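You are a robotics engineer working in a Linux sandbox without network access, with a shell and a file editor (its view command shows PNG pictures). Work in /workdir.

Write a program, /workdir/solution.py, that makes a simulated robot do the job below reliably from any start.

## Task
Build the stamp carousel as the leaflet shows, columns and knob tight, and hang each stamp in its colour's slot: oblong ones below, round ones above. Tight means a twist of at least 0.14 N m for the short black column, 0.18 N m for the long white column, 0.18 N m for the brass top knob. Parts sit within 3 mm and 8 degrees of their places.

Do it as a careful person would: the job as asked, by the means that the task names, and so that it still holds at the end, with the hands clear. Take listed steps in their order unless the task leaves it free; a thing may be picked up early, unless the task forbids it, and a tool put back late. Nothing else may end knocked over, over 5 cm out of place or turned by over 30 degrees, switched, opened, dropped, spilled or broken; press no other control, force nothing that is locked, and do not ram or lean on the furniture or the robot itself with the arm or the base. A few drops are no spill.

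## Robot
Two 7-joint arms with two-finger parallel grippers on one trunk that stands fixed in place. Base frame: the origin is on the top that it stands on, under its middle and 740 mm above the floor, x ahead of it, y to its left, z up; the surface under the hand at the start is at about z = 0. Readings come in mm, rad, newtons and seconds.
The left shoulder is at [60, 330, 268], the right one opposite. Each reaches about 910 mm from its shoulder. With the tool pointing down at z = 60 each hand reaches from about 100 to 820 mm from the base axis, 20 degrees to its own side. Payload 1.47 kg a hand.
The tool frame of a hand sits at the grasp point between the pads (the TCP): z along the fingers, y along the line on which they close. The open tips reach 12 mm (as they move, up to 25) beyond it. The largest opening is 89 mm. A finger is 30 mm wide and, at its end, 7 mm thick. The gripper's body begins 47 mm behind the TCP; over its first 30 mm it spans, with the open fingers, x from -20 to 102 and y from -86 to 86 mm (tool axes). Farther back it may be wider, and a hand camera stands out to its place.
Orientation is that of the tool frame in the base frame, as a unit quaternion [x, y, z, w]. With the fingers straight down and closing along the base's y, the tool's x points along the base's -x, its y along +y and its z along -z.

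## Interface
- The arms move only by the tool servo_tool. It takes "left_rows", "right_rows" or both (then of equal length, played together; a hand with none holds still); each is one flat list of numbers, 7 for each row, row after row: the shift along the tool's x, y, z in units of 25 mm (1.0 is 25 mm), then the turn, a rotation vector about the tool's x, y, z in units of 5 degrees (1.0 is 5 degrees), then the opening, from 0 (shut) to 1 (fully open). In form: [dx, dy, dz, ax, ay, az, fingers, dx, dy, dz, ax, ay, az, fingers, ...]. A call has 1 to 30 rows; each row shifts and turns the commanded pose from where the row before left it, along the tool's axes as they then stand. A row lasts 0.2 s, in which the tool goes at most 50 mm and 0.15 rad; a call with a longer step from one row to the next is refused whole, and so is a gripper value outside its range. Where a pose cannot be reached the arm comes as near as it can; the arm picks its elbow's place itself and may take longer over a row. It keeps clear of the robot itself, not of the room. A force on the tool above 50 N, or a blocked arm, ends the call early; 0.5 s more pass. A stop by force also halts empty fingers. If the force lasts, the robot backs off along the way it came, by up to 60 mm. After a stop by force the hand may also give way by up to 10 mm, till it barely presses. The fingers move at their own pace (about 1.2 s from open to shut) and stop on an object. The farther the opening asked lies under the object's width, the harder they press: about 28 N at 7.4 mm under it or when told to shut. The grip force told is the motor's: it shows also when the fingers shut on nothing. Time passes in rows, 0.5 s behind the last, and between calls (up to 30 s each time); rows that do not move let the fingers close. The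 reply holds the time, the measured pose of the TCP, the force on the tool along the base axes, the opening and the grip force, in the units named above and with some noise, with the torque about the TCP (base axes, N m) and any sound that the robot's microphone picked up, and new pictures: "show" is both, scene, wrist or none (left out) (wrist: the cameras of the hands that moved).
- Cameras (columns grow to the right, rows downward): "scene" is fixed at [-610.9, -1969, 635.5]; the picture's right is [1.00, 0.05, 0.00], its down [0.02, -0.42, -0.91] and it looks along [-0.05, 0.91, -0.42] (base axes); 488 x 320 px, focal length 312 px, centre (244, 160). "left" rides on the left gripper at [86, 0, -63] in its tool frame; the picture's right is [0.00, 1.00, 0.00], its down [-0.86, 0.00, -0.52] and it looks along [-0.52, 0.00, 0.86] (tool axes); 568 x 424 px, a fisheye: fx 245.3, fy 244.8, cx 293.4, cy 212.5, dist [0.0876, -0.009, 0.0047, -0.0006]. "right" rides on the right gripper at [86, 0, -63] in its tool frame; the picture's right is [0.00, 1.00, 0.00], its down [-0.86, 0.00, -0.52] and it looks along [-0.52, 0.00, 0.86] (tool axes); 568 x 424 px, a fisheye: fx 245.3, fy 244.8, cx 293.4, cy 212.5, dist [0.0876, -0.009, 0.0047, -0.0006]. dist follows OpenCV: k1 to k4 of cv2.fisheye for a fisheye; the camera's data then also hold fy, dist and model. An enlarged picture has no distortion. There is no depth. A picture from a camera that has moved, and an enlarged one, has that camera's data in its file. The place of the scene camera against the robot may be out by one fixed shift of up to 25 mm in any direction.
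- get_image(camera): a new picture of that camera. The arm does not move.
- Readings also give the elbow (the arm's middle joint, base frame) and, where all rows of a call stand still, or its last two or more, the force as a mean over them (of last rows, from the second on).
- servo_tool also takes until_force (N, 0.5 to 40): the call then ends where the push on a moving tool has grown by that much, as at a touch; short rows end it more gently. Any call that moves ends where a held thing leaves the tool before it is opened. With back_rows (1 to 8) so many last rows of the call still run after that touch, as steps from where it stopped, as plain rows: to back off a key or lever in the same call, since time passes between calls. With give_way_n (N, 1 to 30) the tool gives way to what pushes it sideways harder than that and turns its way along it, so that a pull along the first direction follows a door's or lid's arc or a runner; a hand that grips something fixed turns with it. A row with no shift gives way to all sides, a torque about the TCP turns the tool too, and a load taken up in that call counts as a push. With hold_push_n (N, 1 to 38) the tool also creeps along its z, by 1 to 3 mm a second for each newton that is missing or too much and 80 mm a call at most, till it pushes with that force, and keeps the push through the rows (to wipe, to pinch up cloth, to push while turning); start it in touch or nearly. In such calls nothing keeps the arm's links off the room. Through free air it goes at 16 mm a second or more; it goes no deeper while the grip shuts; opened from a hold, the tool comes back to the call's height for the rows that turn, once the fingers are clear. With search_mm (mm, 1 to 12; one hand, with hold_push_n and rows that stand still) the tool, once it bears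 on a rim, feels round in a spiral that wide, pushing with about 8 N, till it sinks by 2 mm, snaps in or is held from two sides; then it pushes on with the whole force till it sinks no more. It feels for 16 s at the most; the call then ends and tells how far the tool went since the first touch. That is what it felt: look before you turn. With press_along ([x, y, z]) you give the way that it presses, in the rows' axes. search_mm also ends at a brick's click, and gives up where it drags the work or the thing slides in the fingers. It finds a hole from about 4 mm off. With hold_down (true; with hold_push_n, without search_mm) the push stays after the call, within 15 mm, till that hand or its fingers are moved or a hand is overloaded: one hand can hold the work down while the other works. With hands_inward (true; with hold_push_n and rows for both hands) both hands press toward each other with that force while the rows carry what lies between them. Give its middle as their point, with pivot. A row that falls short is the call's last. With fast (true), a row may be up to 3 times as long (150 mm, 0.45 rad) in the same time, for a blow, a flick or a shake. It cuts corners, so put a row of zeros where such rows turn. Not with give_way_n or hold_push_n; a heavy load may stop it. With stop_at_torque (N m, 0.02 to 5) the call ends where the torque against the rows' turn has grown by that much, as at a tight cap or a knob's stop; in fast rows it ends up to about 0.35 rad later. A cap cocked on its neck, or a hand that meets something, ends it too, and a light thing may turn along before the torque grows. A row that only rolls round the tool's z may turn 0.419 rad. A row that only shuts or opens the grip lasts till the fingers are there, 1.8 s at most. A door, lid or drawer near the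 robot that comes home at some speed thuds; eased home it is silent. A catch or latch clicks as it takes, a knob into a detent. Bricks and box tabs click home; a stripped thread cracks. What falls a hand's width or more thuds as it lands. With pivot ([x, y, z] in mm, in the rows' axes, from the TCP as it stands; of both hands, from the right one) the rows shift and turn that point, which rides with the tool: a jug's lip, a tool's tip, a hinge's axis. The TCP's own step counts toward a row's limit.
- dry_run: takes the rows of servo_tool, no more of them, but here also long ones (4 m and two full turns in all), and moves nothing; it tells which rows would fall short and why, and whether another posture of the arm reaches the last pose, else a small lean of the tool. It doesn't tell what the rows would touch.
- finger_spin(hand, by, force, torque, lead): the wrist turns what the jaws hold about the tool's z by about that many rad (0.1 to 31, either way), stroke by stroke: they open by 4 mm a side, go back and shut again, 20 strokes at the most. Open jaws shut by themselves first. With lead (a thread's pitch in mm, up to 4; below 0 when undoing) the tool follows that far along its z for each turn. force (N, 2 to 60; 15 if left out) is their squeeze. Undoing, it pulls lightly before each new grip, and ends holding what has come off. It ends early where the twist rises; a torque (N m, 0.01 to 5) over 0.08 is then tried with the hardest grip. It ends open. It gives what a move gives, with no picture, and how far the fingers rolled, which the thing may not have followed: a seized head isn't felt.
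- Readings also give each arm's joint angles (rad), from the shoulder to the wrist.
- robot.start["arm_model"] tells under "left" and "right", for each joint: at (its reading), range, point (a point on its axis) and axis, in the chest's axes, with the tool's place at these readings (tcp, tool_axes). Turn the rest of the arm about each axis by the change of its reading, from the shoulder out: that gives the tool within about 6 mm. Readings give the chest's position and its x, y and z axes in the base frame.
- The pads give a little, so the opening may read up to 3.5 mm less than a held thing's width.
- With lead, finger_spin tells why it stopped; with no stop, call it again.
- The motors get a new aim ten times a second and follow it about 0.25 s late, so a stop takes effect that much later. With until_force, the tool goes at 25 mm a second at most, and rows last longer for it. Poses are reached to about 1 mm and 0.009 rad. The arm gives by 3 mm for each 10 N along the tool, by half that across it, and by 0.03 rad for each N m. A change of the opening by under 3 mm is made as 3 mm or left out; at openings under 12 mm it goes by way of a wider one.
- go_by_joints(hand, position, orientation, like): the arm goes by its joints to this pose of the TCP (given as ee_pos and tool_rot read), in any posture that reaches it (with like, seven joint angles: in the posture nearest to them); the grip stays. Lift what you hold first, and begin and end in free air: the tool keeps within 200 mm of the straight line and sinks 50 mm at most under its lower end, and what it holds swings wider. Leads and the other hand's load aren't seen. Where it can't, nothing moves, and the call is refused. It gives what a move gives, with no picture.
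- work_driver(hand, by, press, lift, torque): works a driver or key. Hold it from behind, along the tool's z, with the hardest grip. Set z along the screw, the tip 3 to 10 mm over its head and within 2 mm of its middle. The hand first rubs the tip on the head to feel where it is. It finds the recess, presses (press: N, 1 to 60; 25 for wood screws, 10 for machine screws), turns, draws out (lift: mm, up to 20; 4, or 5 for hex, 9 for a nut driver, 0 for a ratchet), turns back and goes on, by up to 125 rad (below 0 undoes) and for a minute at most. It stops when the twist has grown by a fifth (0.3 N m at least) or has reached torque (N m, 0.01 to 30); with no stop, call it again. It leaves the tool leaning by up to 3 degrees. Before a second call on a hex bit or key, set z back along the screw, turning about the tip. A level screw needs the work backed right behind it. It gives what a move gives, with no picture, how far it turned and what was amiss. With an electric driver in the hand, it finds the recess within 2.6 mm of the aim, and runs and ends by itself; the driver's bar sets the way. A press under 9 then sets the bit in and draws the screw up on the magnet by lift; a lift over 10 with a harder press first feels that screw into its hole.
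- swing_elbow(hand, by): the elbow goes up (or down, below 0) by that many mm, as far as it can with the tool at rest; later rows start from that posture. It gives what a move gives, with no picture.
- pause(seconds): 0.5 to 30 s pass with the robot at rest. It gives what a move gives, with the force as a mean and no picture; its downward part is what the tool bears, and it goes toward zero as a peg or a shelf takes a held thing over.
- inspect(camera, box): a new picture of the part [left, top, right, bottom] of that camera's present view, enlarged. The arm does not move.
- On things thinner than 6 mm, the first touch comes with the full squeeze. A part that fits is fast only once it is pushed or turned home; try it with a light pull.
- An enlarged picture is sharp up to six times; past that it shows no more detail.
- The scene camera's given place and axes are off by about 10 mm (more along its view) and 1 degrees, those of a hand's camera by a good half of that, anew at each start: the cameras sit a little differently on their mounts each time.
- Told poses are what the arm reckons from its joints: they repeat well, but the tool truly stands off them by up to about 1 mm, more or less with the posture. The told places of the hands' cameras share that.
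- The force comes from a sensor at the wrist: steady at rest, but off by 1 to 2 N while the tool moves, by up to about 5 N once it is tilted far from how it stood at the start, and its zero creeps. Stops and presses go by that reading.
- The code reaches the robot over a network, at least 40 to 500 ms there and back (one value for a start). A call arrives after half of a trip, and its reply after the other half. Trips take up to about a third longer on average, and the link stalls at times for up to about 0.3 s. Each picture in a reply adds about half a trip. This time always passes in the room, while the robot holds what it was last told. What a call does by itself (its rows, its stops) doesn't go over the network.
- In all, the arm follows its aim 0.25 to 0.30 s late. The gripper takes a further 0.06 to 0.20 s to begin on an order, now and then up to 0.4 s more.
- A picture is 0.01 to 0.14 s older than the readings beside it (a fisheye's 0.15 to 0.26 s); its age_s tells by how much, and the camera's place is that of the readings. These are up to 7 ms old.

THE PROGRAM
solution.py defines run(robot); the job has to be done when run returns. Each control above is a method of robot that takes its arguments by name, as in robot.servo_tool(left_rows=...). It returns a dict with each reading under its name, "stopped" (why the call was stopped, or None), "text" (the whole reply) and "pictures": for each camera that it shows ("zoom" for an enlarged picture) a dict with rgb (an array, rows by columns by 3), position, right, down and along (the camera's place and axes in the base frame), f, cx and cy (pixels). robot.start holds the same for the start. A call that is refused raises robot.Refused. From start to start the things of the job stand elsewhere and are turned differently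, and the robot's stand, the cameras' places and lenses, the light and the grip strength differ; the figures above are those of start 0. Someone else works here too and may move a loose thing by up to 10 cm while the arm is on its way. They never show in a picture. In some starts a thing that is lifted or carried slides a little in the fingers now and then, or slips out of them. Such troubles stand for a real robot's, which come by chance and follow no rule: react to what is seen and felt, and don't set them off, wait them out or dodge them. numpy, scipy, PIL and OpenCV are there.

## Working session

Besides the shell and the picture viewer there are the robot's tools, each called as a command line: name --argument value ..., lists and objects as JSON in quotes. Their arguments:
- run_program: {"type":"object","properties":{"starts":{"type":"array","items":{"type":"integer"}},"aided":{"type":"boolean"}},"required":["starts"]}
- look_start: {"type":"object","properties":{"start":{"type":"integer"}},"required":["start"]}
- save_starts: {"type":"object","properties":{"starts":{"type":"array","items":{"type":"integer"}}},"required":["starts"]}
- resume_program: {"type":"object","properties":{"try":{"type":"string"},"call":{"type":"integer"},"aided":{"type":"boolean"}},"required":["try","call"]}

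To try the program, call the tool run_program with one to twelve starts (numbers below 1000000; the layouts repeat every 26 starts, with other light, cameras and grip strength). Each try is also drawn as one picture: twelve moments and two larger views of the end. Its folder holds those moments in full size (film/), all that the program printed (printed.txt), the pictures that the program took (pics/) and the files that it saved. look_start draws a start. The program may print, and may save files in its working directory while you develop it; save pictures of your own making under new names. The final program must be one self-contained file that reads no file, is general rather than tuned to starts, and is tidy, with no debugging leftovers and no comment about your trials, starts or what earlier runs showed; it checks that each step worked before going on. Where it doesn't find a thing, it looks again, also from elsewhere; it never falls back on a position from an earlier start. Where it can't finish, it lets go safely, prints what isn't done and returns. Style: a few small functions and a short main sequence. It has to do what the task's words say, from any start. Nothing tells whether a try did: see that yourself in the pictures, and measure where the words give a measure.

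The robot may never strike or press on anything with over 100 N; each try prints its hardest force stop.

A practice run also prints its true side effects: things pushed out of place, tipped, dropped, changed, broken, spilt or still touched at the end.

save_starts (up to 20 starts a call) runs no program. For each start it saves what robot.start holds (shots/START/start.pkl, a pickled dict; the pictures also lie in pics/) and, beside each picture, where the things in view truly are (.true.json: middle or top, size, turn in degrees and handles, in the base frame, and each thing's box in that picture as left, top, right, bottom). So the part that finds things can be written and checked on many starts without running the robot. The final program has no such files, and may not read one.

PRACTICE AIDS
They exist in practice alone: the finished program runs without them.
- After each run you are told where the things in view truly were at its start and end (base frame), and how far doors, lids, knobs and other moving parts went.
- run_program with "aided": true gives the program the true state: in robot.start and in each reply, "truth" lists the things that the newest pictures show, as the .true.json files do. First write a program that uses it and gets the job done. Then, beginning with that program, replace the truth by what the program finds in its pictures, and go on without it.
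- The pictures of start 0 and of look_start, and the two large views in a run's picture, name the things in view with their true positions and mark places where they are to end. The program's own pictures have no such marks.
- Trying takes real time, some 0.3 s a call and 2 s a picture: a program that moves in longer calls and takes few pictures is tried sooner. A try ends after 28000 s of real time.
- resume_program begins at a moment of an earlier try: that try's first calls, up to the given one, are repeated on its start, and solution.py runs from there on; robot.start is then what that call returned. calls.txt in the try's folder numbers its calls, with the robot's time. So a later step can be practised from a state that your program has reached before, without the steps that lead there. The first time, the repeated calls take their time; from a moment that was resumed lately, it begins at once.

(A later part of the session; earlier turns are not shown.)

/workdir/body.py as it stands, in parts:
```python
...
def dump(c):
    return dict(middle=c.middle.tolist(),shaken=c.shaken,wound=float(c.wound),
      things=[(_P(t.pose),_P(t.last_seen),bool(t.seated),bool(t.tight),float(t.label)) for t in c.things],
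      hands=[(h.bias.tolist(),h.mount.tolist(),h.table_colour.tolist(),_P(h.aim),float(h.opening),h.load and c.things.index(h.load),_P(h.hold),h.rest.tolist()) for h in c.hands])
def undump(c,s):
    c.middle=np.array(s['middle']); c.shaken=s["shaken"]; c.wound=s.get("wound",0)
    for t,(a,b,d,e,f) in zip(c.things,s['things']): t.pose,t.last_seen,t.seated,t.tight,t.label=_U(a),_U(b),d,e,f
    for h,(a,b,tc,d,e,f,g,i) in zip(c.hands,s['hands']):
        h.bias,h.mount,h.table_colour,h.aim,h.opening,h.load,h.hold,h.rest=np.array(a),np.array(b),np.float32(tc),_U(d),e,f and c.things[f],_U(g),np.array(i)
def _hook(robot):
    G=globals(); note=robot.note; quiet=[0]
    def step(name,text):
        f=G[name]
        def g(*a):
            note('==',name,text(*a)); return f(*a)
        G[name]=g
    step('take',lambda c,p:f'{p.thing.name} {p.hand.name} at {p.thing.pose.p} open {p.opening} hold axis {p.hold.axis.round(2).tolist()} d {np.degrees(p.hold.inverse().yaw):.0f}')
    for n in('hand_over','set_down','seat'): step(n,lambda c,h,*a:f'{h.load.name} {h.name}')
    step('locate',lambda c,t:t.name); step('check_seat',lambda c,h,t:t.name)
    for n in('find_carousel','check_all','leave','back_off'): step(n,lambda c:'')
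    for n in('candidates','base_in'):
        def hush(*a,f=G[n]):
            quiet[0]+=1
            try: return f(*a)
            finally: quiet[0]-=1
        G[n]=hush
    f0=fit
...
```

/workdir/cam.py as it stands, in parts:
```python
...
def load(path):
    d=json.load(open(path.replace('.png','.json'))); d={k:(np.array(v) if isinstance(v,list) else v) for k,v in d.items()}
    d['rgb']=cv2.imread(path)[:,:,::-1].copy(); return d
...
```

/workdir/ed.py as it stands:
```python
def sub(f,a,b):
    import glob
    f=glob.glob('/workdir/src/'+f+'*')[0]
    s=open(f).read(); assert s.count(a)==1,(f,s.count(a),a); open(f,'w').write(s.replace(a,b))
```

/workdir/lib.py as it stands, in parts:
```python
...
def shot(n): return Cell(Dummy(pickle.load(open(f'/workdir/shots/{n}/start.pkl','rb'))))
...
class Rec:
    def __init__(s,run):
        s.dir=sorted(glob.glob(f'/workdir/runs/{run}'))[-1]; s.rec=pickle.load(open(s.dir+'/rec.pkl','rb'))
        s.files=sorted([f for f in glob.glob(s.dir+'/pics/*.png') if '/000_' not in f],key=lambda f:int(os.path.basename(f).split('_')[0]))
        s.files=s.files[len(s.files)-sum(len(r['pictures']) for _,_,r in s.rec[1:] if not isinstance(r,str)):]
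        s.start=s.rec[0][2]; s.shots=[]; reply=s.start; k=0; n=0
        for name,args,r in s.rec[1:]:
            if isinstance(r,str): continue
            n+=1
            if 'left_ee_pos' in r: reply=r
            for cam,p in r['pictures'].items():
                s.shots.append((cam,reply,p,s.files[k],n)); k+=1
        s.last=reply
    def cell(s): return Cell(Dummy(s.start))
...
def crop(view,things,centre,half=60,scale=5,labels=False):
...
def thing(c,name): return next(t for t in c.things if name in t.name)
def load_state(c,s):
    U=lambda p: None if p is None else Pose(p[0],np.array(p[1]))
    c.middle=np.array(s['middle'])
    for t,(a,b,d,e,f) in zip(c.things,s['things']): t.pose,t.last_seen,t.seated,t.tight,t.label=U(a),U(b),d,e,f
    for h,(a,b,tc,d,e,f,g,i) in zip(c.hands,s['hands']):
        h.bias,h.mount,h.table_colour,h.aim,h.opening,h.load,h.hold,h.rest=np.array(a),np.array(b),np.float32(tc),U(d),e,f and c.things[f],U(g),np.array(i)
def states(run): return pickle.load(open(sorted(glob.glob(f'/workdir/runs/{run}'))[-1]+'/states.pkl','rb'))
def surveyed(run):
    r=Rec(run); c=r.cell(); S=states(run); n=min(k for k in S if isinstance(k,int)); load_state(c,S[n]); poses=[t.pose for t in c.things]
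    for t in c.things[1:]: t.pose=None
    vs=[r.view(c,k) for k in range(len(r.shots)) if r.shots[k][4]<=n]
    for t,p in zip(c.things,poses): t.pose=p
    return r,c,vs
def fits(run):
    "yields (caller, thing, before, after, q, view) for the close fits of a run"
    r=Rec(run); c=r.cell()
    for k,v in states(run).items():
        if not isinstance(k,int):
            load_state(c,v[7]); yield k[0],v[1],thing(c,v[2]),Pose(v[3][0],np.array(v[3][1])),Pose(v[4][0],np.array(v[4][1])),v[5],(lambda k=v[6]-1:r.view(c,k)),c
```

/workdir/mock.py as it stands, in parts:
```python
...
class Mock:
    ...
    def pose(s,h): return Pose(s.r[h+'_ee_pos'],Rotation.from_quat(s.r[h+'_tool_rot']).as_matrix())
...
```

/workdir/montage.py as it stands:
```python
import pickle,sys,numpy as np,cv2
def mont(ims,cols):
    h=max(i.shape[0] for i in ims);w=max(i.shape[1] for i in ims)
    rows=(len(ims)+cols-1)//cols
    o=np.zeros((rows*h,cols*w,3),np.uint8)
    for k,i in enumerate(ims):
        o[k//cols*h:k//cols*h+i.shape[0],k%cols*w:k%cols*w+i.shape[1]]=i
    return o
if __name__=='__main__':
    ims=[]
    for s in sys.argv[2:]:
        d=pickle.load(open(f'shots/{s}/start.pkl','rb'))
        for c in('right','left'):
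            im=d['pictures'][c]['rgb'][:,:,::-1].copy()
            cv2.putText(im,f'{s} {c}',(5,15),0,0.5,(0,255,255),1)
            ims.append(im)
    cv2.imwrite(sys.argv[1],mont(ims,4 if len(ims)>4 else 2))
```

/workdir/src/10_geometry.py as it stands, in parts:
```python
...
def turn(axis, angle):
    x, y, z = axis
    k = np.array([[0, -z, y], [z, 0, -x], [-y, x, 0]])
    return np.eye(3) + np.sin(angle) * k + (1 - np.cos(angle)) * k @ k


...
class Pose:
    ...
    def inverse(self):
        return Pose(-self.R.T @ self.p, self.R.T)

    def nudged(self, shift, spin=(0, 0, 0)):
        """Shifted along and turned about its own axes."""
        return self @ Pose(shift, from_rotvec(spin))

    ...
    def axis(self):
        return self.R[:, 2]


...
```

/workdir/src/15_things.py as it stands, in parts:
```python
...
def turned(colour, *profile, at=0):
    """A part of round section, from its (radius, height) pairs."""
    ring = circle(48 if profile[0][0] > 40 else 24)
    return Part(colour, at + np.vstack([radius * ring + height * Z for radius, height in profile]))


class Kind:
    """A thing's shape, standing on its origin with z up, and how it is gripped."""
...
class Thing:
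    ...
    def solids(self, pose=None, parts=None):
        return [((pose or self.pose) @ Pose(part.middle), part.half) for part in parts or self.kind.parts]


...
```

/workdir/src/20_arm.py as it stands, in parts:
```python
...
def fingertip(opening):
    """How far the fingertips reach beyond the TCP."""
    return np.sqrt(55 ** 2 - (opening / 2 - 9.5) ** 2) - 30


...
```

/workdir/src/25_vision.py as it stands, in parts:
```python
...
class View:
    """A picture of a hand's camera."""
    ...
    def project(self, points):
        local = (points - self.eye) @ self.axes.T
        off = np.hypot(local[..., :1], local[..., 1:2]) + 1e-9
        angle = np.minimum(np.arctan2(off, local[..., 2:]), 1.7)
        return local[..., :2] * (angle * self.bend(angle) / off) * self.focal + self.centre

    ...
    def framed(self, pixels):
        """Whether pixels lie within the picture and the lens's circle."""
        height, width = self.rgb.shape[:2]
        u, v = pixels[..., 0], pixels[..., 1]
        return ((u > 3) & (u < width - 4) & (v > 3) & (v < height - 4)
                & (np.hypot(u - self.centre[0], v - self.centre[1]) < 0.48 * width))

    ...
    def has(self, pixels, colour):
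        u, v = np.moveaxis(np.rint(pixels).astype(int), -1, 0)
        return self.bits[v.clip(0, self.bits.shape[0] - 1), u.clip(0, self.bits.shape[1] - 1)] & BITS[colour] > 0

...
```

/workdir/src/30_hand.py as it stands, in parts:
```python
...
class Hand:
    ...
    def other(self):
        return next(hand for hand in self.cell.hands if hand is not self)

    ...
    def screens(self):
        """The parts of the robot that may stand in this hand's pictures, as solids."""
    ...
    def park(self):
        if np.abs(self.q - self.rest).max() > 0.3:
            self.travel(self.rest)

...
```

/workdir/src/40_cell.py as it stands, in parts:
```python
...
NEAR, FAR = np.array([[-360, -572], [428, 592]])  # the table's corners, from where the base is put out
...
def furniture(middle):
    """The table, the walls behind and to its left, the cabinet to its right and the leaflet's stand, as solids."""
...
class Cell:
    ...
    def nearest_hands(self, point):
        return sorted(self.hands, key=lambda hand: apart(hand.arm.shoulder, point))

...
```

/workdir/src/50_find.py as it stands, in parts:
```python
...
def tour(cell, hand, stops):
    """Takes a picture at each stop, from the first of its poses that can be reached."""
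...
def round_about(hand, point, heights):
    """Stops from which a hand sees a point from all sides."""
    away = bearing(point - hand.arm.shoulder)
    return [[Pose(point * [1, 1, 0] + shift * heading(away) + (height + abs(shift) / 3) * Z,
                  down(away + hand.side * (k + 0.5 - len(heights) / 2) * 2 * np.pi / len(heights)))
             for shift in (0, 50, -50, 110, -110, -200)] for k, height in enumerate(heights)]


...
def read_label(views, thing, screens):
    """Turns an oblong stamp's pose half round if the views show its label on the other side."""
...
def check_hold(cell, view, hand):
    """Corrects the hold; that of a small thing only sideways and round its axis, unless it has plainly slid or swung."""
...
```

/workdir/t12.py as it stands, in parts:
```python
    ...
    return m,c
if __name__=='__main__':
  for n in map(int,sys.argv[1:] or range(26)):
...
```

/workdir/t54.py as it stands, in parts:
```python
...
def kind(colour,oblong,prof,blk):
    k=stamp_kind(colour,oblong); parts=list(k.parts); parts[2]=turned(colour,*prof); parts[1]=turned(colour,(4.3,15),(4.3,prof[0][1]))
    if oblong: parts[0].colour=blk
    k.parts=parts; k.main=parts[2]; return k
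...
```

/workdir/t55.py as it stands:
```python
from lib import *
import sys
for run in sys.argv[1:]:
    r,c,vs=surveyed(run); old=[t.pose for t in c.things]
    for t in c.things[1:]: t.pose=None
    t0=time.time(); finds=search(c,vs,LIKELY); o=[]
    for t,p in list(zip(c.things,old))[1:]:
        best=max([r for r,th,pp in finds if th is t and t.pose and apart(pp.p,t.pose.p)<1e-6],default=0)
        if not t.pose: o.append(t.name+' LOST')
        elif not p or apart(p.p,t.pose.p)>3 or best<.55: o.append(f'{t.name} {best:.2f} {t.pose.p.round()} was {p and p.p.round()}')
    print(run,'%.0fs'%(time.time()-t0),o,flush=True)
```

View /workdir/v/a.png

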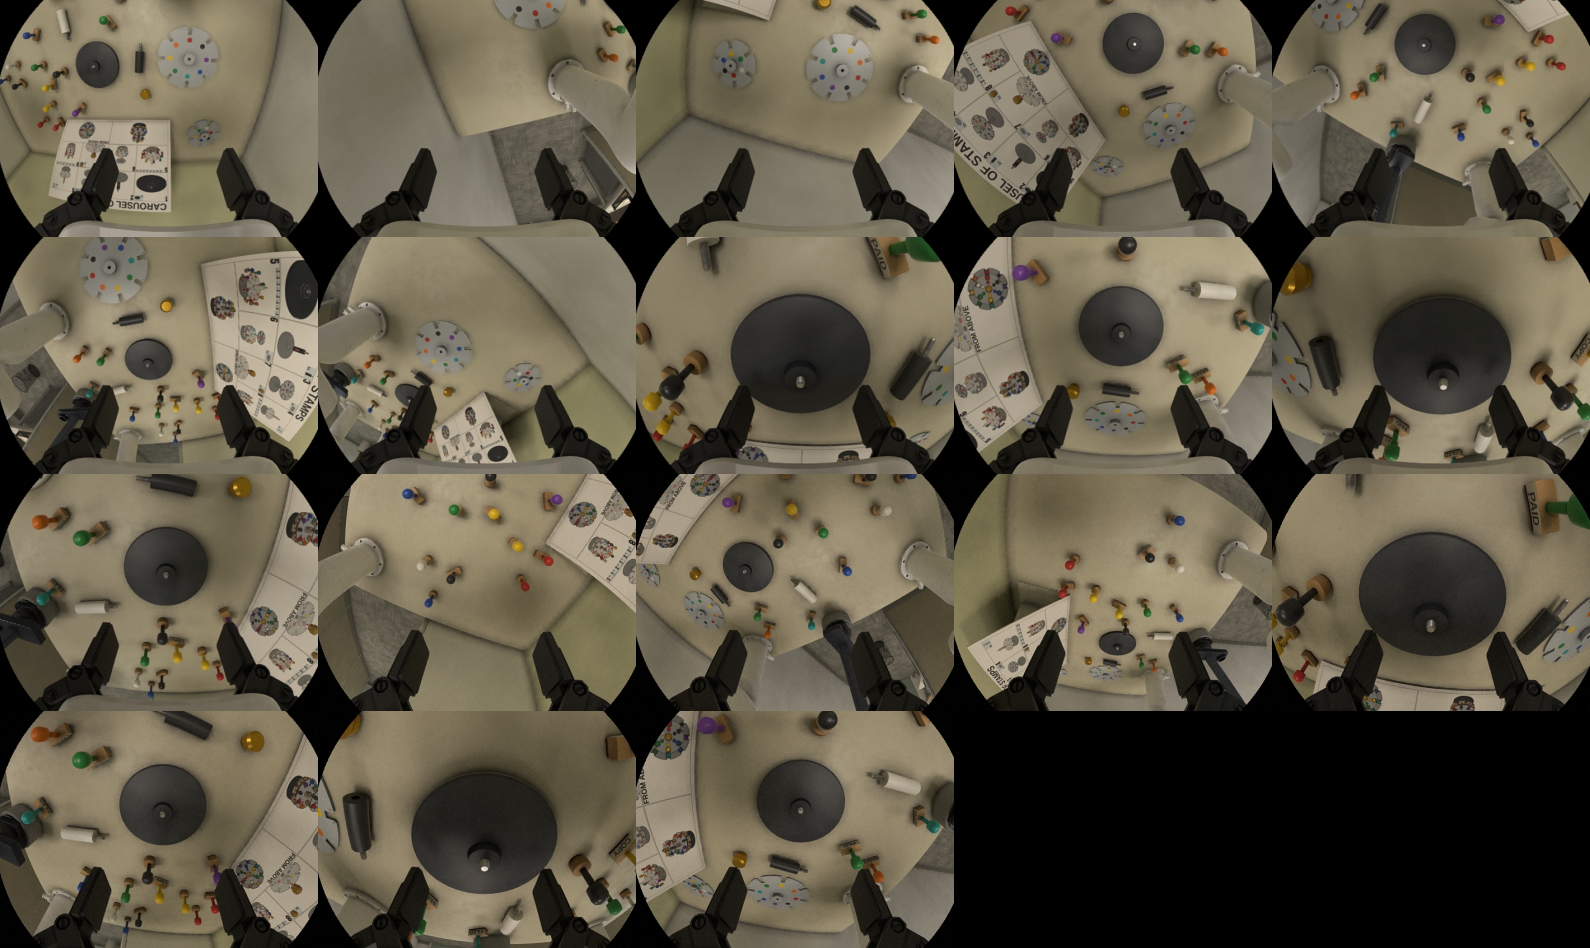

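```bash
cd /workdir && cat > t58.py <<'EOF'
from lib import *
import sys
def leaflet_foot(cell, views):
    rim = np.array([(0, y, 0) for y in range(-200, 201, 50)] + [(0, y, z) for y in (-210, 210) for z in range(20, 150, 25)])
    inward = np.where(rim[:, 2:] > 0, -np.sign(rim[:, 1:2]) * Y, Z)
    feet = cell.middle + np.mgrid[170:260:4, -200:201:4, 0:1].reshape(3, -1).T
    score = 0
    for view, side in product(views, (1, -1)):
        pixels = view.project(feet[:, None] + (rim + 6 * side * inward) @ turn(Y, 0.35).T)
        score = score + side * (view.has(pixels, 'white') & view.framed(pixels)).sum(1)
    return feet[np.argmax(score)], score.max(), np.sort(score)[len(score)//2]
seen=set()
for d in sorted(glob.glob('runs/0[2-9]*'))[::-1]:
    run=d[5:]; n=int(d.split('start')[1])%26
    if n in seen or not os.path.exists(d+'/states.pkl'): continue
    try:
        if pickle.load(open(d+'/rec.pkl','rb'))[0][2]['t']>0: continue
        r,c,vs=surveyed(run)
    except Exception as e: print(run,repr(e)[:60]); continue
    seen.add(n); t0=time.time(); f,s,m=leaflet_foot(c,vs); print(n,run,c.middle[:2].round(),(f-c.middle)[:2],s,m,'%.1fs'%(time.time()-t0),flush=True)
EOF
python3 t58.py
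```

```text
25 041_start51 [317. 112.] [202.  20.] 145 3 0.1s
24 041_start50 [319. -89.] [222. -56.] 129 2 0.1s
23 041_start49 [319. 113.] [218. -20.] 134 4 0.1s
22 041_start48 [269.  61.] [202.  40.] 141 4 0.1s
20 041_start46 [317. 113.] [222. -20.] 132 2 0.1s
19 041_start45 [319.  62.] [222. -20.] 134 3 0.1s
18 041_start44 [317. 161.] [218. -20.] 142 4 0.1s
17 041_start43 [318. 113.] [214.   0.] 141 2 0.1s
16 041_start42 [319.  13.] [214. -20.] 111 3 0.1s
15 040_start41 [319.  12.] [222. -16.] 128 4 0.1s
14 040_start40 [318.  11.] [218. -20.] 116 5 0.1s
12 040_start38 [319.  11.] [222. -20.] 133 3 0.1s
4 040_start30 [316. 112.] [218. -24.] 131 2 0.1s
3 040_start29 [317. 111.] [218. -20.] 138 4 0.1s
2 040_start28 [318. 112.] [222. -20.] 136 3 0.1s
21 034_start47 [269. 161.] [218. -20.] 148 3 0.1s
13 034_start39 [318. -89.] [218. -20.] 124 4 0.1s
11 034_start37 [270. 161.] [218. -20.] 146 2 0.1s
10 034_start36 [319. 111.] [222. -20.] 135 3 0.1s
5 034_start31 [169. 160.] [218. -20.] 135 3 0.1s
0 034_start26 [318. 161.] [202.  60.] 125 5 0.1s
9 033_start35 [319. 110.] [222.  -8.] 144 3 0.1s
8 033_start34 [317.  11.] [218. -20.] 144 3 0.1s
6 029_start32 [317.  11.] [222. -20.] 147 4 0.1s
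7 026_start33 [318.  11.] [222. -20.] 146 3 0.1s
```

```bash
cd /workdir && cat ed.py && python3 - <<'EOF'
from ed import sub
sub('40','''def furniture(middle):
    """The table, the walls behind and to its left, the cabinet to its right and the leaflet's stand, as solids."""
    return [(Pose(middle + [0, 0, -515]), (2000, 2000, 500)),
            (Pose(middle + [FAR[0] + 500, 0, 0]), (500, 2000, 2000)),
            (Pose(middle + [0, FAR[1] + 493, 0]), (2000, 500, 2000)),
            (Pose(middle + [490, NEAR[1] - 515, 0]), (500, 500, 2000)),
            (Pose(middle + [216, -20, 0], turn(Y, 0.35)).nudged([40, 0, 142]), (40, 212, 142))]
''','''def furniture(middle, leaflet):
    """The table, the walls behind and to its left, the cabinet to its right and the leaflet's stand, as solids.
    As long as the leaflet has not been found, a wider stretch is kept free for it."""
    foot, width = (middle + 200 * X, 290) if leaflet is None else (leaflet, 213)
    return [(Pose(middle + [0, 0, -515]), (2000, 2000, 500)),
            (Pose(middle + [FAR[0] + 500, 0, 0]), (500, 2000, 2000)),
            (Pose(middle + [0, FAR[1] + 493, 0]), (2000, 500, 2000)),
            (Pose(middle + [490, NEAR[1] - 515, 0]), (500, 500, 2000)),
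            (Pose(foot, LEAFLET_LEAN).nudged([37, 0, 142]), (40, width, 142))]
''')
sub('40','''(Pose([0, 0, 30]), (52, 32))]
''','''(Pose([0, 0, 30]), (52, 32))]
LEAFLET_LEAN = turn(Y, 0.35)
''')
sub('40','''        self.middle = None  # of the table
''','''        self.middle, self.leaflet = None, None  # of the table, and of the leaflet's lower edge
''')
sub('40','furniture(self.middle)','furniture(self.middle, self.leaflet)')
sub('50','''def showing(views,''','''def find_leaflet(cell, views):
    """The middle of the leaflet's lower edge: where its rim has white paper inside and something else outside."""
    rim = np.array([(0, y, 0) for y in range(-200, 201, 50)] + list(product([0], (-210, 210), range(20, 150, 25))))
    inward = np.where(rim[:, 2:] > 0, -np.sign(rim[:, 1:2]) * Y, Z)
    feet, scores = cell.middle + np.mgrid[170:260:3, -200:201:3, 0:1].reshape(3, -1).T, 0
    for view, side in product(views, (1, -1)):
        pixels = view.project(feet[:, None] + (rim + 6 * side * inward) @ LEAFLET_LEAN.T)
        scores = scores + side * (view.has(pixels, 'white') & view.framed(pixels)).sum(1)
    return feet[np.argmax(scores)] if scores.max() > 30 else None


def showing(views,''')
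sub('50','''    cell.hands[1].bias = places[1].p - places[0].p
''','''    cell.hands[1].bias = places[1].p - places[0].p
    cell.leaflet = find_leaflet(cell, views)
''')
sub('50','''def search(cell, views, lowest):''','''def find_label(cell, thing):
    """Looks at an oblong stamp from all sides, to see which of them bears the label."""
    hand = cell.nearest_hands(thing.pose.p)[0]
    hand.other.park()
    read_label(tour(cell, hand, round_about(hand, thing.pose.p, [130] * 4)), thing, cell.screens(thing))
    thing.label = max(thing.label, 1)


def search(cell, views, lowest):''')
sub('80','''    elif not hand:
''','''    elif not hand and thing.kind.labels and thing.label < 0.8:
        find_label(cell, thing)
    elif not hand:
''')
EOF
sed -i "s/return dict(middle=c.middle.tolist(),/return dict(middle=c.middle.tolist(),leaflet=None if c.leaflet is None else c.leaflet.tolist(),/; s/c.middle=np.array(s\['middle'\]);/c.middle=np.array(s['middle']); c.leaflet=np.array(s.get('leaflet') or c.middle+[219,-20,0]);/; s/step('locate',lambda c,t:t.name);/step('locate',lambda c,t:t.name); step('find_label',lambda c,t:t.name);/" body.py
sed -i "s/^    c.middle=np.array(s\['middle'\])$/    c.middle=np.array(s['middle']); c.leaflet=np.array(s.get('leaflet') or c.middle+[219,-20,0])/" lib.py
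sed -i "s/    t0=time.time(); finds=search/    c.leaflet=find_leaflet(c,vs); t0=time.time(); finds=search/" t55.py
grep -n "leaflet" body.py lib.py | cut -c1-120; python3 t55.py 041_start51 041_start50 041_start48 034_start26; grep -n "middle" mock.py t12.py
```

```text
def sub(f,a,b):
    import glob
    f=glob.glob('/workdir/src/'+f+'*')[0]
    s=open(f).read(); assert s.count(a)==1,(f,s.count(a),a); open(f,'w').write(s.replace(a,b))
body.py:6:    return dict(middle=c.middle.tolist(),leaflet=None if c.leaflet is None else c.leaflet.tolist(),shaken=c.sh
body.py:10:    c.middle=np.array(s['middle']); c.leaflet=np.array(s.get('leaflet') or c.middle+[219,-20,0]); c.shaken=s[
lib.py:93:    c.middle=np.array(s['middle']); c.leaflet=np.array(s.get('leaflet') or c.middle+[219,-20,0])
041_start51 15s ['long white column 0.53 [128.  12.  13.] was [528. -65.  13.]', 'red oblong stamp 0.78 [ 527. -107.    0.] was None', 'teal oblong stamp 0.52 [75. 58.  0.] was [75. 58.  0.]', 'white round stamp 0.52 [ 258. -256.    0.] was [ 258. -256.    0.]']
041_start50 17s ['white round stamp 0.44 [ 103. -499.    0.] was [ 103. -499.    0.]']
041_start48 16s ['yellow oblong stamp 0.53 [ 225. -416.    0.] was [ 225. -416.    0.]', 'white round stamp 0.44 [ 39. -78.   0.] was [ 39. -78.   0.]']
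034_start26 16s ['black oblong stamp 0.53 [361.  -6.   0.] was [361.  -6.   0.]', 'brass knob 0.55 [325. -79.   0.] was [325. -79.   0.]', 'white round stamp 0.54 [ 452. -136.    0.] was [ 452. -136.    0.]']
t12.py:40:    c.middle=np.array([*BASES[n%26],0.]); c.base.pose=Pose(c.middle)
t12.py:49:            if Solids(c.fixed()[1:]+[(c.base.pose,(100,50))]).gap(b).min()>22 and min(apart(p.p,h.arm.shoulder) for h in c.hands)>105 and p.p[0]>c.middle[0]-300: t.pose=p; return
t12.py:50:    for t in c.lost(): scatter(t,lambda:upright(c.middle+[rng.uniform(-230,220),rng.uniform(-50,330) if 'stamp' not in t.name else rng.uniform(-400,0),0],rng.uniform(0,7))@t.kind.rests[0])
```

```bash
cd /workdir && cat > t59.py <<'EOF'
# collects in-hand views of columns with the truth
from lib import *
out=[]
for d in sorted(glob.glob('runs/04[01]*')+glob.glob('runs/034*')):
    run=d[5:]; r=Rec(run); n=0; T={}; last={}
    for name,args,rep in r.rec[1:]:
        if isinstance(rep,str): continue
        n+=1; t=rep.get('truth'); t=t['things'] if isinstance(t,dict) else t or []
        T[n]={q['name']:q for q in t}
    seen=set()
    for n,caller,t,a,b,q,view,c in fits(run):
        if caller=='check_hold' and 'column' in t.name and n not in seen:
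            seen.add(n); tr=T[n].get(t.name) or T[n-1].get(t.name); v=view(); h=v.hand
            if tr and len([o for o in out if o[0]==run])<6: out.append((run,n,t.name,h.name,tr,h.pose.p,h.hold.p,h.hold.axis)); print(run,n,t.name[:7],h.name,'axis',h.hold.axis.round(2).tolist(),'err',(h.pose@h.hold@[0,0,t.kind.height/2]-tr['centre']),'tilt',tr['tilt'],round(np.degrees(np.arccos((h.pose@h.hold).axis[2]))))
pickle.dump([(o[0],o[1]) for o in out],open('v/colviews.pkl','wb'))
EOF
python3 t59.py
```

```text
034_start26 71 short b left axis [-1.0, -0.01, -0.0] err [-0.2  0.3 -1.9] tilt 45 45
034_start26 82 short b right axis [0.0, -0.0, -1.0] err [ 0.4 -1.3 -2.2] tilt 0 0
034_start26 163 long wh left axis [-1.0, 0.0, -0.0] err [-0.4 -0.5 -0.8] tilt 45 45
034_start31 97 short b left axis [0.97, 0.01, -0.26] err [-0.3 -2.1  0.4] tilt 90 90
034_start31 115 short b left axis [-1.0, 0.0, -0.0] err [ 0.1 -1.4  1. ] tilt 45 45
034_start31 126 short b right axis [-0.0, -0.0, -1.0] err [ 0.6 -3.1 -0.3] tilt 0 0
034_start31 246 long wh left axis [1.0, 0.0, 0.0] err [ 1.  -1.   0.8] tilt 90 90
034_start31 266 long wh right axis [-1.0, -0.0, -0.0] err [ 1.4 -2.8 -0.3] tilt 45 45
034_start31 276 long wh left axis [-0.0, -0.0, -1.0] err [ 0.6 -0.2 -2.1] tilt 0 0
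034_start36 73 short b left axis [-1.0, -0.0, -0.0] err [ 0.1  1.4 -1.1] tilt 45 45
034_start36 243 long wh right axis [-1.0, 0.0, -0.0] err [ 1.4 -2.1 -1.2] tilt 45 45
034_start36 254 long wh left axis [-0.0, -0.01, -1.0] err [ 1.2 -0.6 -1.9] tilt 0 0
034_start37 73 short b left axis [-1.0, -0.0, -0.0] err [ 0.1  1.  -1.6] tilt 45 45
034_start39 74 short b left axis [0.97, 0.0, -0.26] err [-0.3  1.  -0.6] tilt 90 90
034_start39 91 short b left axis [-1.0, -0.0, -0.0] err [-0.3  1.1 -0.5] tilt 45 45
034_start39 102 short b right axis [-0.0, 0.0, -1.0] err [-1.  -2.  -2.2] tilt 0 0
040_start29 73 short b left axis [-1.0, 0.0, 0.0] err [-0.   1.1 -0.6] tilt 47 45
040_start29 84 short b right axis [0.0, -0.0, -1.0] err [-0.6 -0.7 -1.6] tilt 1 0
040_start29 188 long wh left axis [-1.0, -0.0, 0.0] err [ 0.1  0.2 -0.9] tilt 45 45
040_start29 199 long wh right axis [-0.0, 0.0, -1.0] err [-0.9 -0.8  1.1] tilt 0 0
040_start30 72 short b left axis [-1.0, -0.01, 0.0] err [ 1.1 -0.9 -0.3] tilt 46 45
040_start30 232 long wh left axis [0.0, -0.0, -1.0] err [-2.2  1.1 -1.4] tilt 0 0
040_start38 84 short b left axis [0.0, 0.0, -1.0] err [ 0.5 -0.8 -2.1] tilt 1 0
040_start41 98 short b left axis [-1.0, 0.0, 0.0] err [ 0.2 -0.6 -0.3] tilt 45 45
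040_start41 109 short b right axis [-0.0, -0.0, -1.0] err [ 1.2 -0.3  2. ] tilt 1 0
040_start41 196 long wh left axis [-1.0, 0.01, 0.0] err [ 0.7  0.7 -0.9] tilt 46 45
040_start41 207 long wh right axis [0.0, -0.0, -1.0] err [ 0.6 -0.  -1.1] tilt 1 0
041_start44 89 short b left axis [-1.0, 0.0, -0.0] err [ 0.4  0.3 -1. ] tilt 45 45
041_start44 102 short b right axis [0.0, 0.0, -1.0] err [-1.  -0.9 -2. ] tilt 0 0
041_start44 230 long wh right axis [-1.0, -0.0, 0.0] err [-0.9 -2.5 -1.5] tilt 45 45
041_start44 243 long wh right axis [-0.99, 0.06, -0.16] err [ 0.5 -3.5  3.6] tilt 114 90
041_start44 250 long wh right axis [-1.0, 0.07, 0.0] err [-3.  -8.6  6.2] tilt 61 45
041_start44 272 long wh right axis [-0.99, 0.04, -0.15] err [ 4.  -3.3 10.6] tilt 114 90
041_start45 74 short b left axis [-1.0, 0.0, -0.0] err [ 0.1  0.5 -0.9] tilt 45 45
041_start46 73 short b left axis [-1.0, 0.0, 0.01] err [-0.2 -0.7 -0.3] tilt 45 45
041_start46 206 long wh right axis [-1.0, -0.0, -0.0] err [-2.1  0.7 -0.8] tilt 45 45
041_start49 71 short b right axis [-1.0, -0.0, 0.0] err [ 0.7  1.6 -1.5] tilt 45 45
041_start49 82 short b left axis [0.0, -0.0, -1.0] err [ 1.2 -0.2 -0.4] tilt 0 0
041_start50 75 short b left axis [-1.0, -0.01, -0.0] err [-0.2 -0.5 -0.3] tilt 45 45
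041_start50 86 short b right axis [0.0, 0.0, -1.0] err [ 0.9 -1.9 -1.4] tilt 0 0
041_start50 210 long wh left axis [-1.0, -0.0, 0.0] err [ 0.2  0.1 -0.3] tilt 45 45
041_start51 129 short b left axis [-1.0, -0.0, 0.0] err [-0.6 -0.3 -0.6] tilt 45 45
041_start51 140 short b right axis [-0.0, -0.0, -1.0] err [-1.4  1.7  1. ] tilt 0 0
```

```bash
cd /workdir && cat > t60.py <<'EOF'
from lib import *
want=pickle.load(open('v/colviews.pkl','rb')); items=[]
for run in sorted({w[0] for w in want}):
    seen=set()
    for n,caller,t,a,b,q,view,c in fits(run):
        if (run,n) in want and caller=='check_hold' and n not in seen:
            seen.add(n); v=view(); h=v.hand
            items.append((run,n,c.things.index(t),h.name,v.rgb,{k:x for k,x in v.picture.items() if k!='rgb'},{k:x for k,x in c.reply.items() if k not in('pictures','truth','text')},states(run)[[k for k in states(run) if not isinstance(k,int) and k[0]==n][0]][7]))
pickle.dump(items,open('v/colitems.pkl','wb')); print(len(items))
EOF
python3 t60.py; cat > t61.py <<'EOF'
from lib import *
items=pickle.load(open('v/colitems.pkl','rb'))
def make(it):
    run,n,k,name,rgb,pic,reply,state=it; c=shot(int(run.split('start')[1])); load_state(c,state); c.reply=reply; h=c.hands[name=='right']
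    return c,h,c.things[k],View(h,dict(pic,rgb=rgb))
if __name__=='__main__':
    ims=[]
    for it in items:
        c,h,t,v=make(it)
        if abs(h.hold.axis[2])<.7 and len(ims)<18:
            im=crop(v,[],h.pose@h.hold@[0,0,20],85,2)[::1,40:-40].copy(); cv2.putText(im,f'{it[0][-2:]} {it[1]}',(5,20),0,.6,(0,255,0),2); ims.append(im)
    while len(ims)%6: ims.append(ims[0]*0)
    cv2.imwrite('v/a.png',np.vstack([np.hstack(ims[k:k+6]) for k in range(0,len(ims),6)]))
EOF
python3 t61.py
```

```text
43
```

View /workdir/v/a.png

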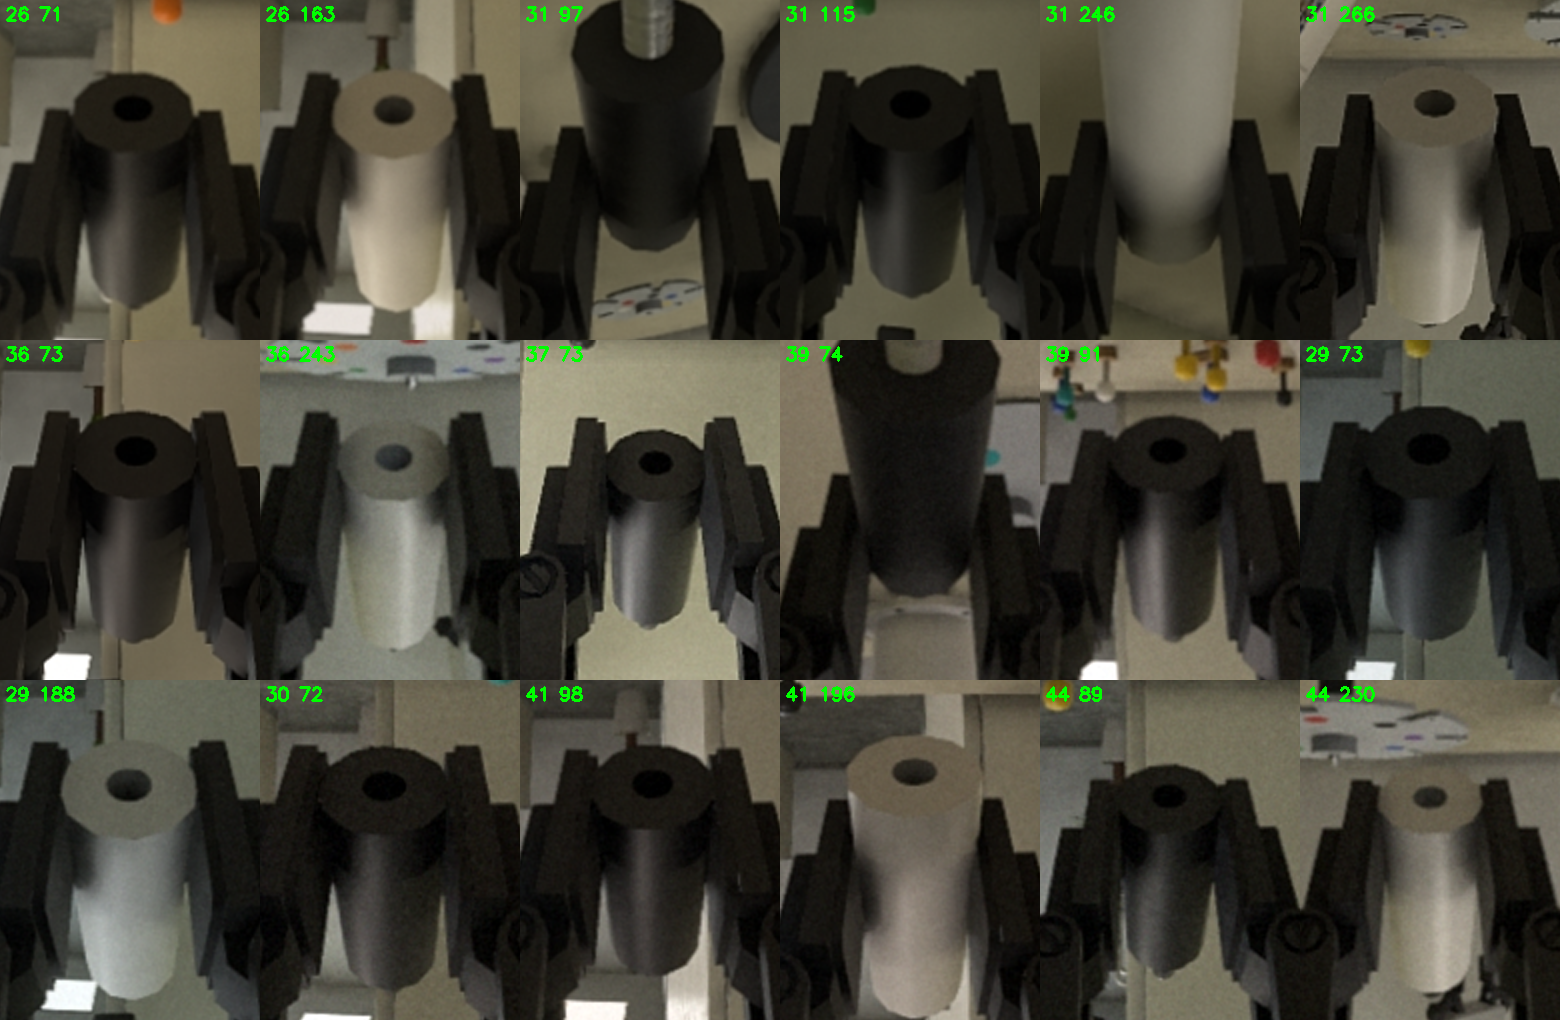

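```bash
cd /workdir && cat > t62.py <<'EOF'
from t61 import *
import sys
def run(tag,sel):
    res={}
    for it in items:
        c,h,t,v=make(it)
        if not sel(h) or (it[0][-2:]=='44' and it[1]>235): continue
        true=h.hold; o=[]
        for slide,swing in [(0,0),(6,0),(6,.12),(6,-.12),(6,.26),(6,-.26),(0,.4),(0,-.4)]:
            grip=Pose([0,0,fingertip(26)-11]); h.hold=(grip@Pose([0,0,slide],turn(Y,swing))@grip.inverse()).inverse()@true
            check_hold(c,v,h); pt=[0,0,t.kind.tips if abs(true.axis[2])<.7 else 0]
            e=h.hold@pt-true@pt; a=np.degrees(np.arccos(min(1,h.hold.axis@true.axis))); res.setdefault((slide,swing),[]).append((np.linalg.norm(e),a))
            o.append(f'{np.linalg.norm(e):4.1f}/{a:2.0f}')
        if os.environ.get('V'): print(it[0],it[1],t.name[:5],*o)
    print(tag,' | '.join(f'{k} med {np.median(np.array(x)[:,0]):.1f} bad {(np.array(x)>[4,6]).any(1).sum()}/{len(x)}' for k,x in res.items()))
run('side',lambda h:abs(h.hold.axis[2])<.7); run('axis',lambda h:abs(h.hold.axis[2])>=.7)
EOF
python3 t62.py
python3 - <<'EOF'
from ed import sub
sub('15','''    return Kind(parts, 0, length - 24, 26, sides''','''    rims = [turned(colour, (12.6, -0.2), (12.6, -0.1)), turned('black', (4, -0.2), (4, -0.1))]
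    return Kind(parts, 0, length - 24, 26, notches=rims, sides''')
EOF
python3 t62.py
```

```text
side (0, 0) med 0.5 bad 2/25 | (6, 0) med 1.9 bad 4/25 | (6, 0.12) med 5.8 bad 15/25 | (6, -0.12) med 1.8 bad 8/25 | (6, 0.26) med 12.2 bad 23/25 | (6, -0.26) med 3.3 bad 14/25 | (0, 0.4) med 9.6 bad 22/25 | (0, -0.4) med 9.6 bad 25/25
axis (0, 0) med 0.3 bad 0/15 | (6, 0) med 1.2 bad 3/15 | (6, 0.12) med 1.1 bad 4/15 | (6, -0.12) med 1.4 bad 5/15 | (6, 0.26) med 4.0 bad 8/15 | (6, -0.26) med 9.5 bad 8/15 | (0, 0.4) med 11.9 bad 15/15 | (0, -0.4) med 8.1 bad 10/15
side (0, 0) med 0.4 bad 2/25 | (6, 0) med 1.9 bad 12/25 | (6, 0.12) med 1.7 bad 10/25 | (6, -0.12) med 3.1 bad 23/25 | (6, 0.26) med 11.2 bad 20/25 | (6, -0.26) med 8.2 bad 25/25 | (0, 0.4) med 7.7 bad 21/25 | (0, -0.4) med 10.0 bad 25/25
axis (0, 0) med 0.3 bad 0/15 | (6, 0) med 1.2 bad 4/15 | (6, 0.12) med 1.2 bad 4/15 | (6, -0.12) med 1.4 bad 6/15 | (6, 0.26) med 5.3 bad 9/15 | (6, -0.26) med 9.1 bad 9/15 | (0, 0.4) med 12.1 bad 15/15 | (0, -0.4) med 12.5 bad 14/15
```

```bash
cd /workdir && cat > t60.py <<'EOF'
from lib import *
items=[]
for d in sorted(glob.glob('runs/04[01]*')+glob.glob('runs/034*')):
    run=d[5:]; seen=set(); r=Rec(run); n=0; T={}; S=states(run)
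    for name,args,rep in r.rec[1:]:
        if isinstance(rep,str): continue
        n+=1; t=rep.get('truth'); t=t['things'] if isinstance(t,dict) else t or []
        T[n]={q['name'].replace('slotted ',''):q for q in t}
    del r
    for n,caller,t,a,b,q,view,c in fits(run):
        if caller=='check_hold' and n not in seen:
            seen.add(n); tr=T[n].get(t.name) or T[n-1].get(t.name)
            if not tr or ('stamp' in t.name and run<'04'): continue
            v=view(); h=v.hand
            err=(h.pose@h.hold@[0,0,t.kind.height/2]-tr['centre']); dt=tr['tilt']-np.degrees(np.arccos((h.pose@h.hold).axis[2]))
            if np.abs(err).max()>3.6 or abs(dt)>4: print(run,n,t.name,err,round(dt))
            items.append((run,n,c.things.index(t),h.name,v.rgb,{k:x for k,x in v.picture.items() if k!='rgb'},{k:x for k,x in c.reply.items() if k not in('pictures','truth','text')},S[[k for k in S if not isinstance(k,int) and k[0]==n][0]][7],err,dt))
pickle.dump(items,open('v/colitems.pkl','wb')); print(len(items))
EOF
python3 t60.py; sed -i 's/run,n,k,name,rgb,pic,reply,state=it;/run,n,k,name,rgb,pic,reply,state=it[:8];/' t61.py
```

```text
040_start38 535 white round stamp [ 4.8 -1.6 -0.1] 0
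041_start42 526 white round stamp [4.5 1.  0.1] 1
041_start43 506 blue oblong stamp [-2.   1.5  5.5] 0
041_start44 243 long white column [ 0.5 -3.5  3.6] 24
041_start44 250 long white column [-3.  -8.6  6.2] 16
041_start44 272 long white column [ 4.  -3.3 10.6] 24
041_start44 278 long white column [ 4.1 -3.3 10.9] 24
041_start44 284 long white column [ -3.6 -12.2   8. ] 19
041_start44 312 long white column [ 3.3 -4.  11.6] 25
041_start44 317 long white column [ 4.2  2.1 11.8] 13
041_start46 413 blue oblong stamp [-1.6  0.8  5.4] 1
295/workdir/t60.py:15: RuntimeWarning: invalid value encountered in arccos
  err=(h.pose@h.hold@[0,0,t.kind.height/2]-tr['centre']); dt=tr['tilt']-np.degrees(np.arccos((h.pose@h.hold).axis[2]))
```

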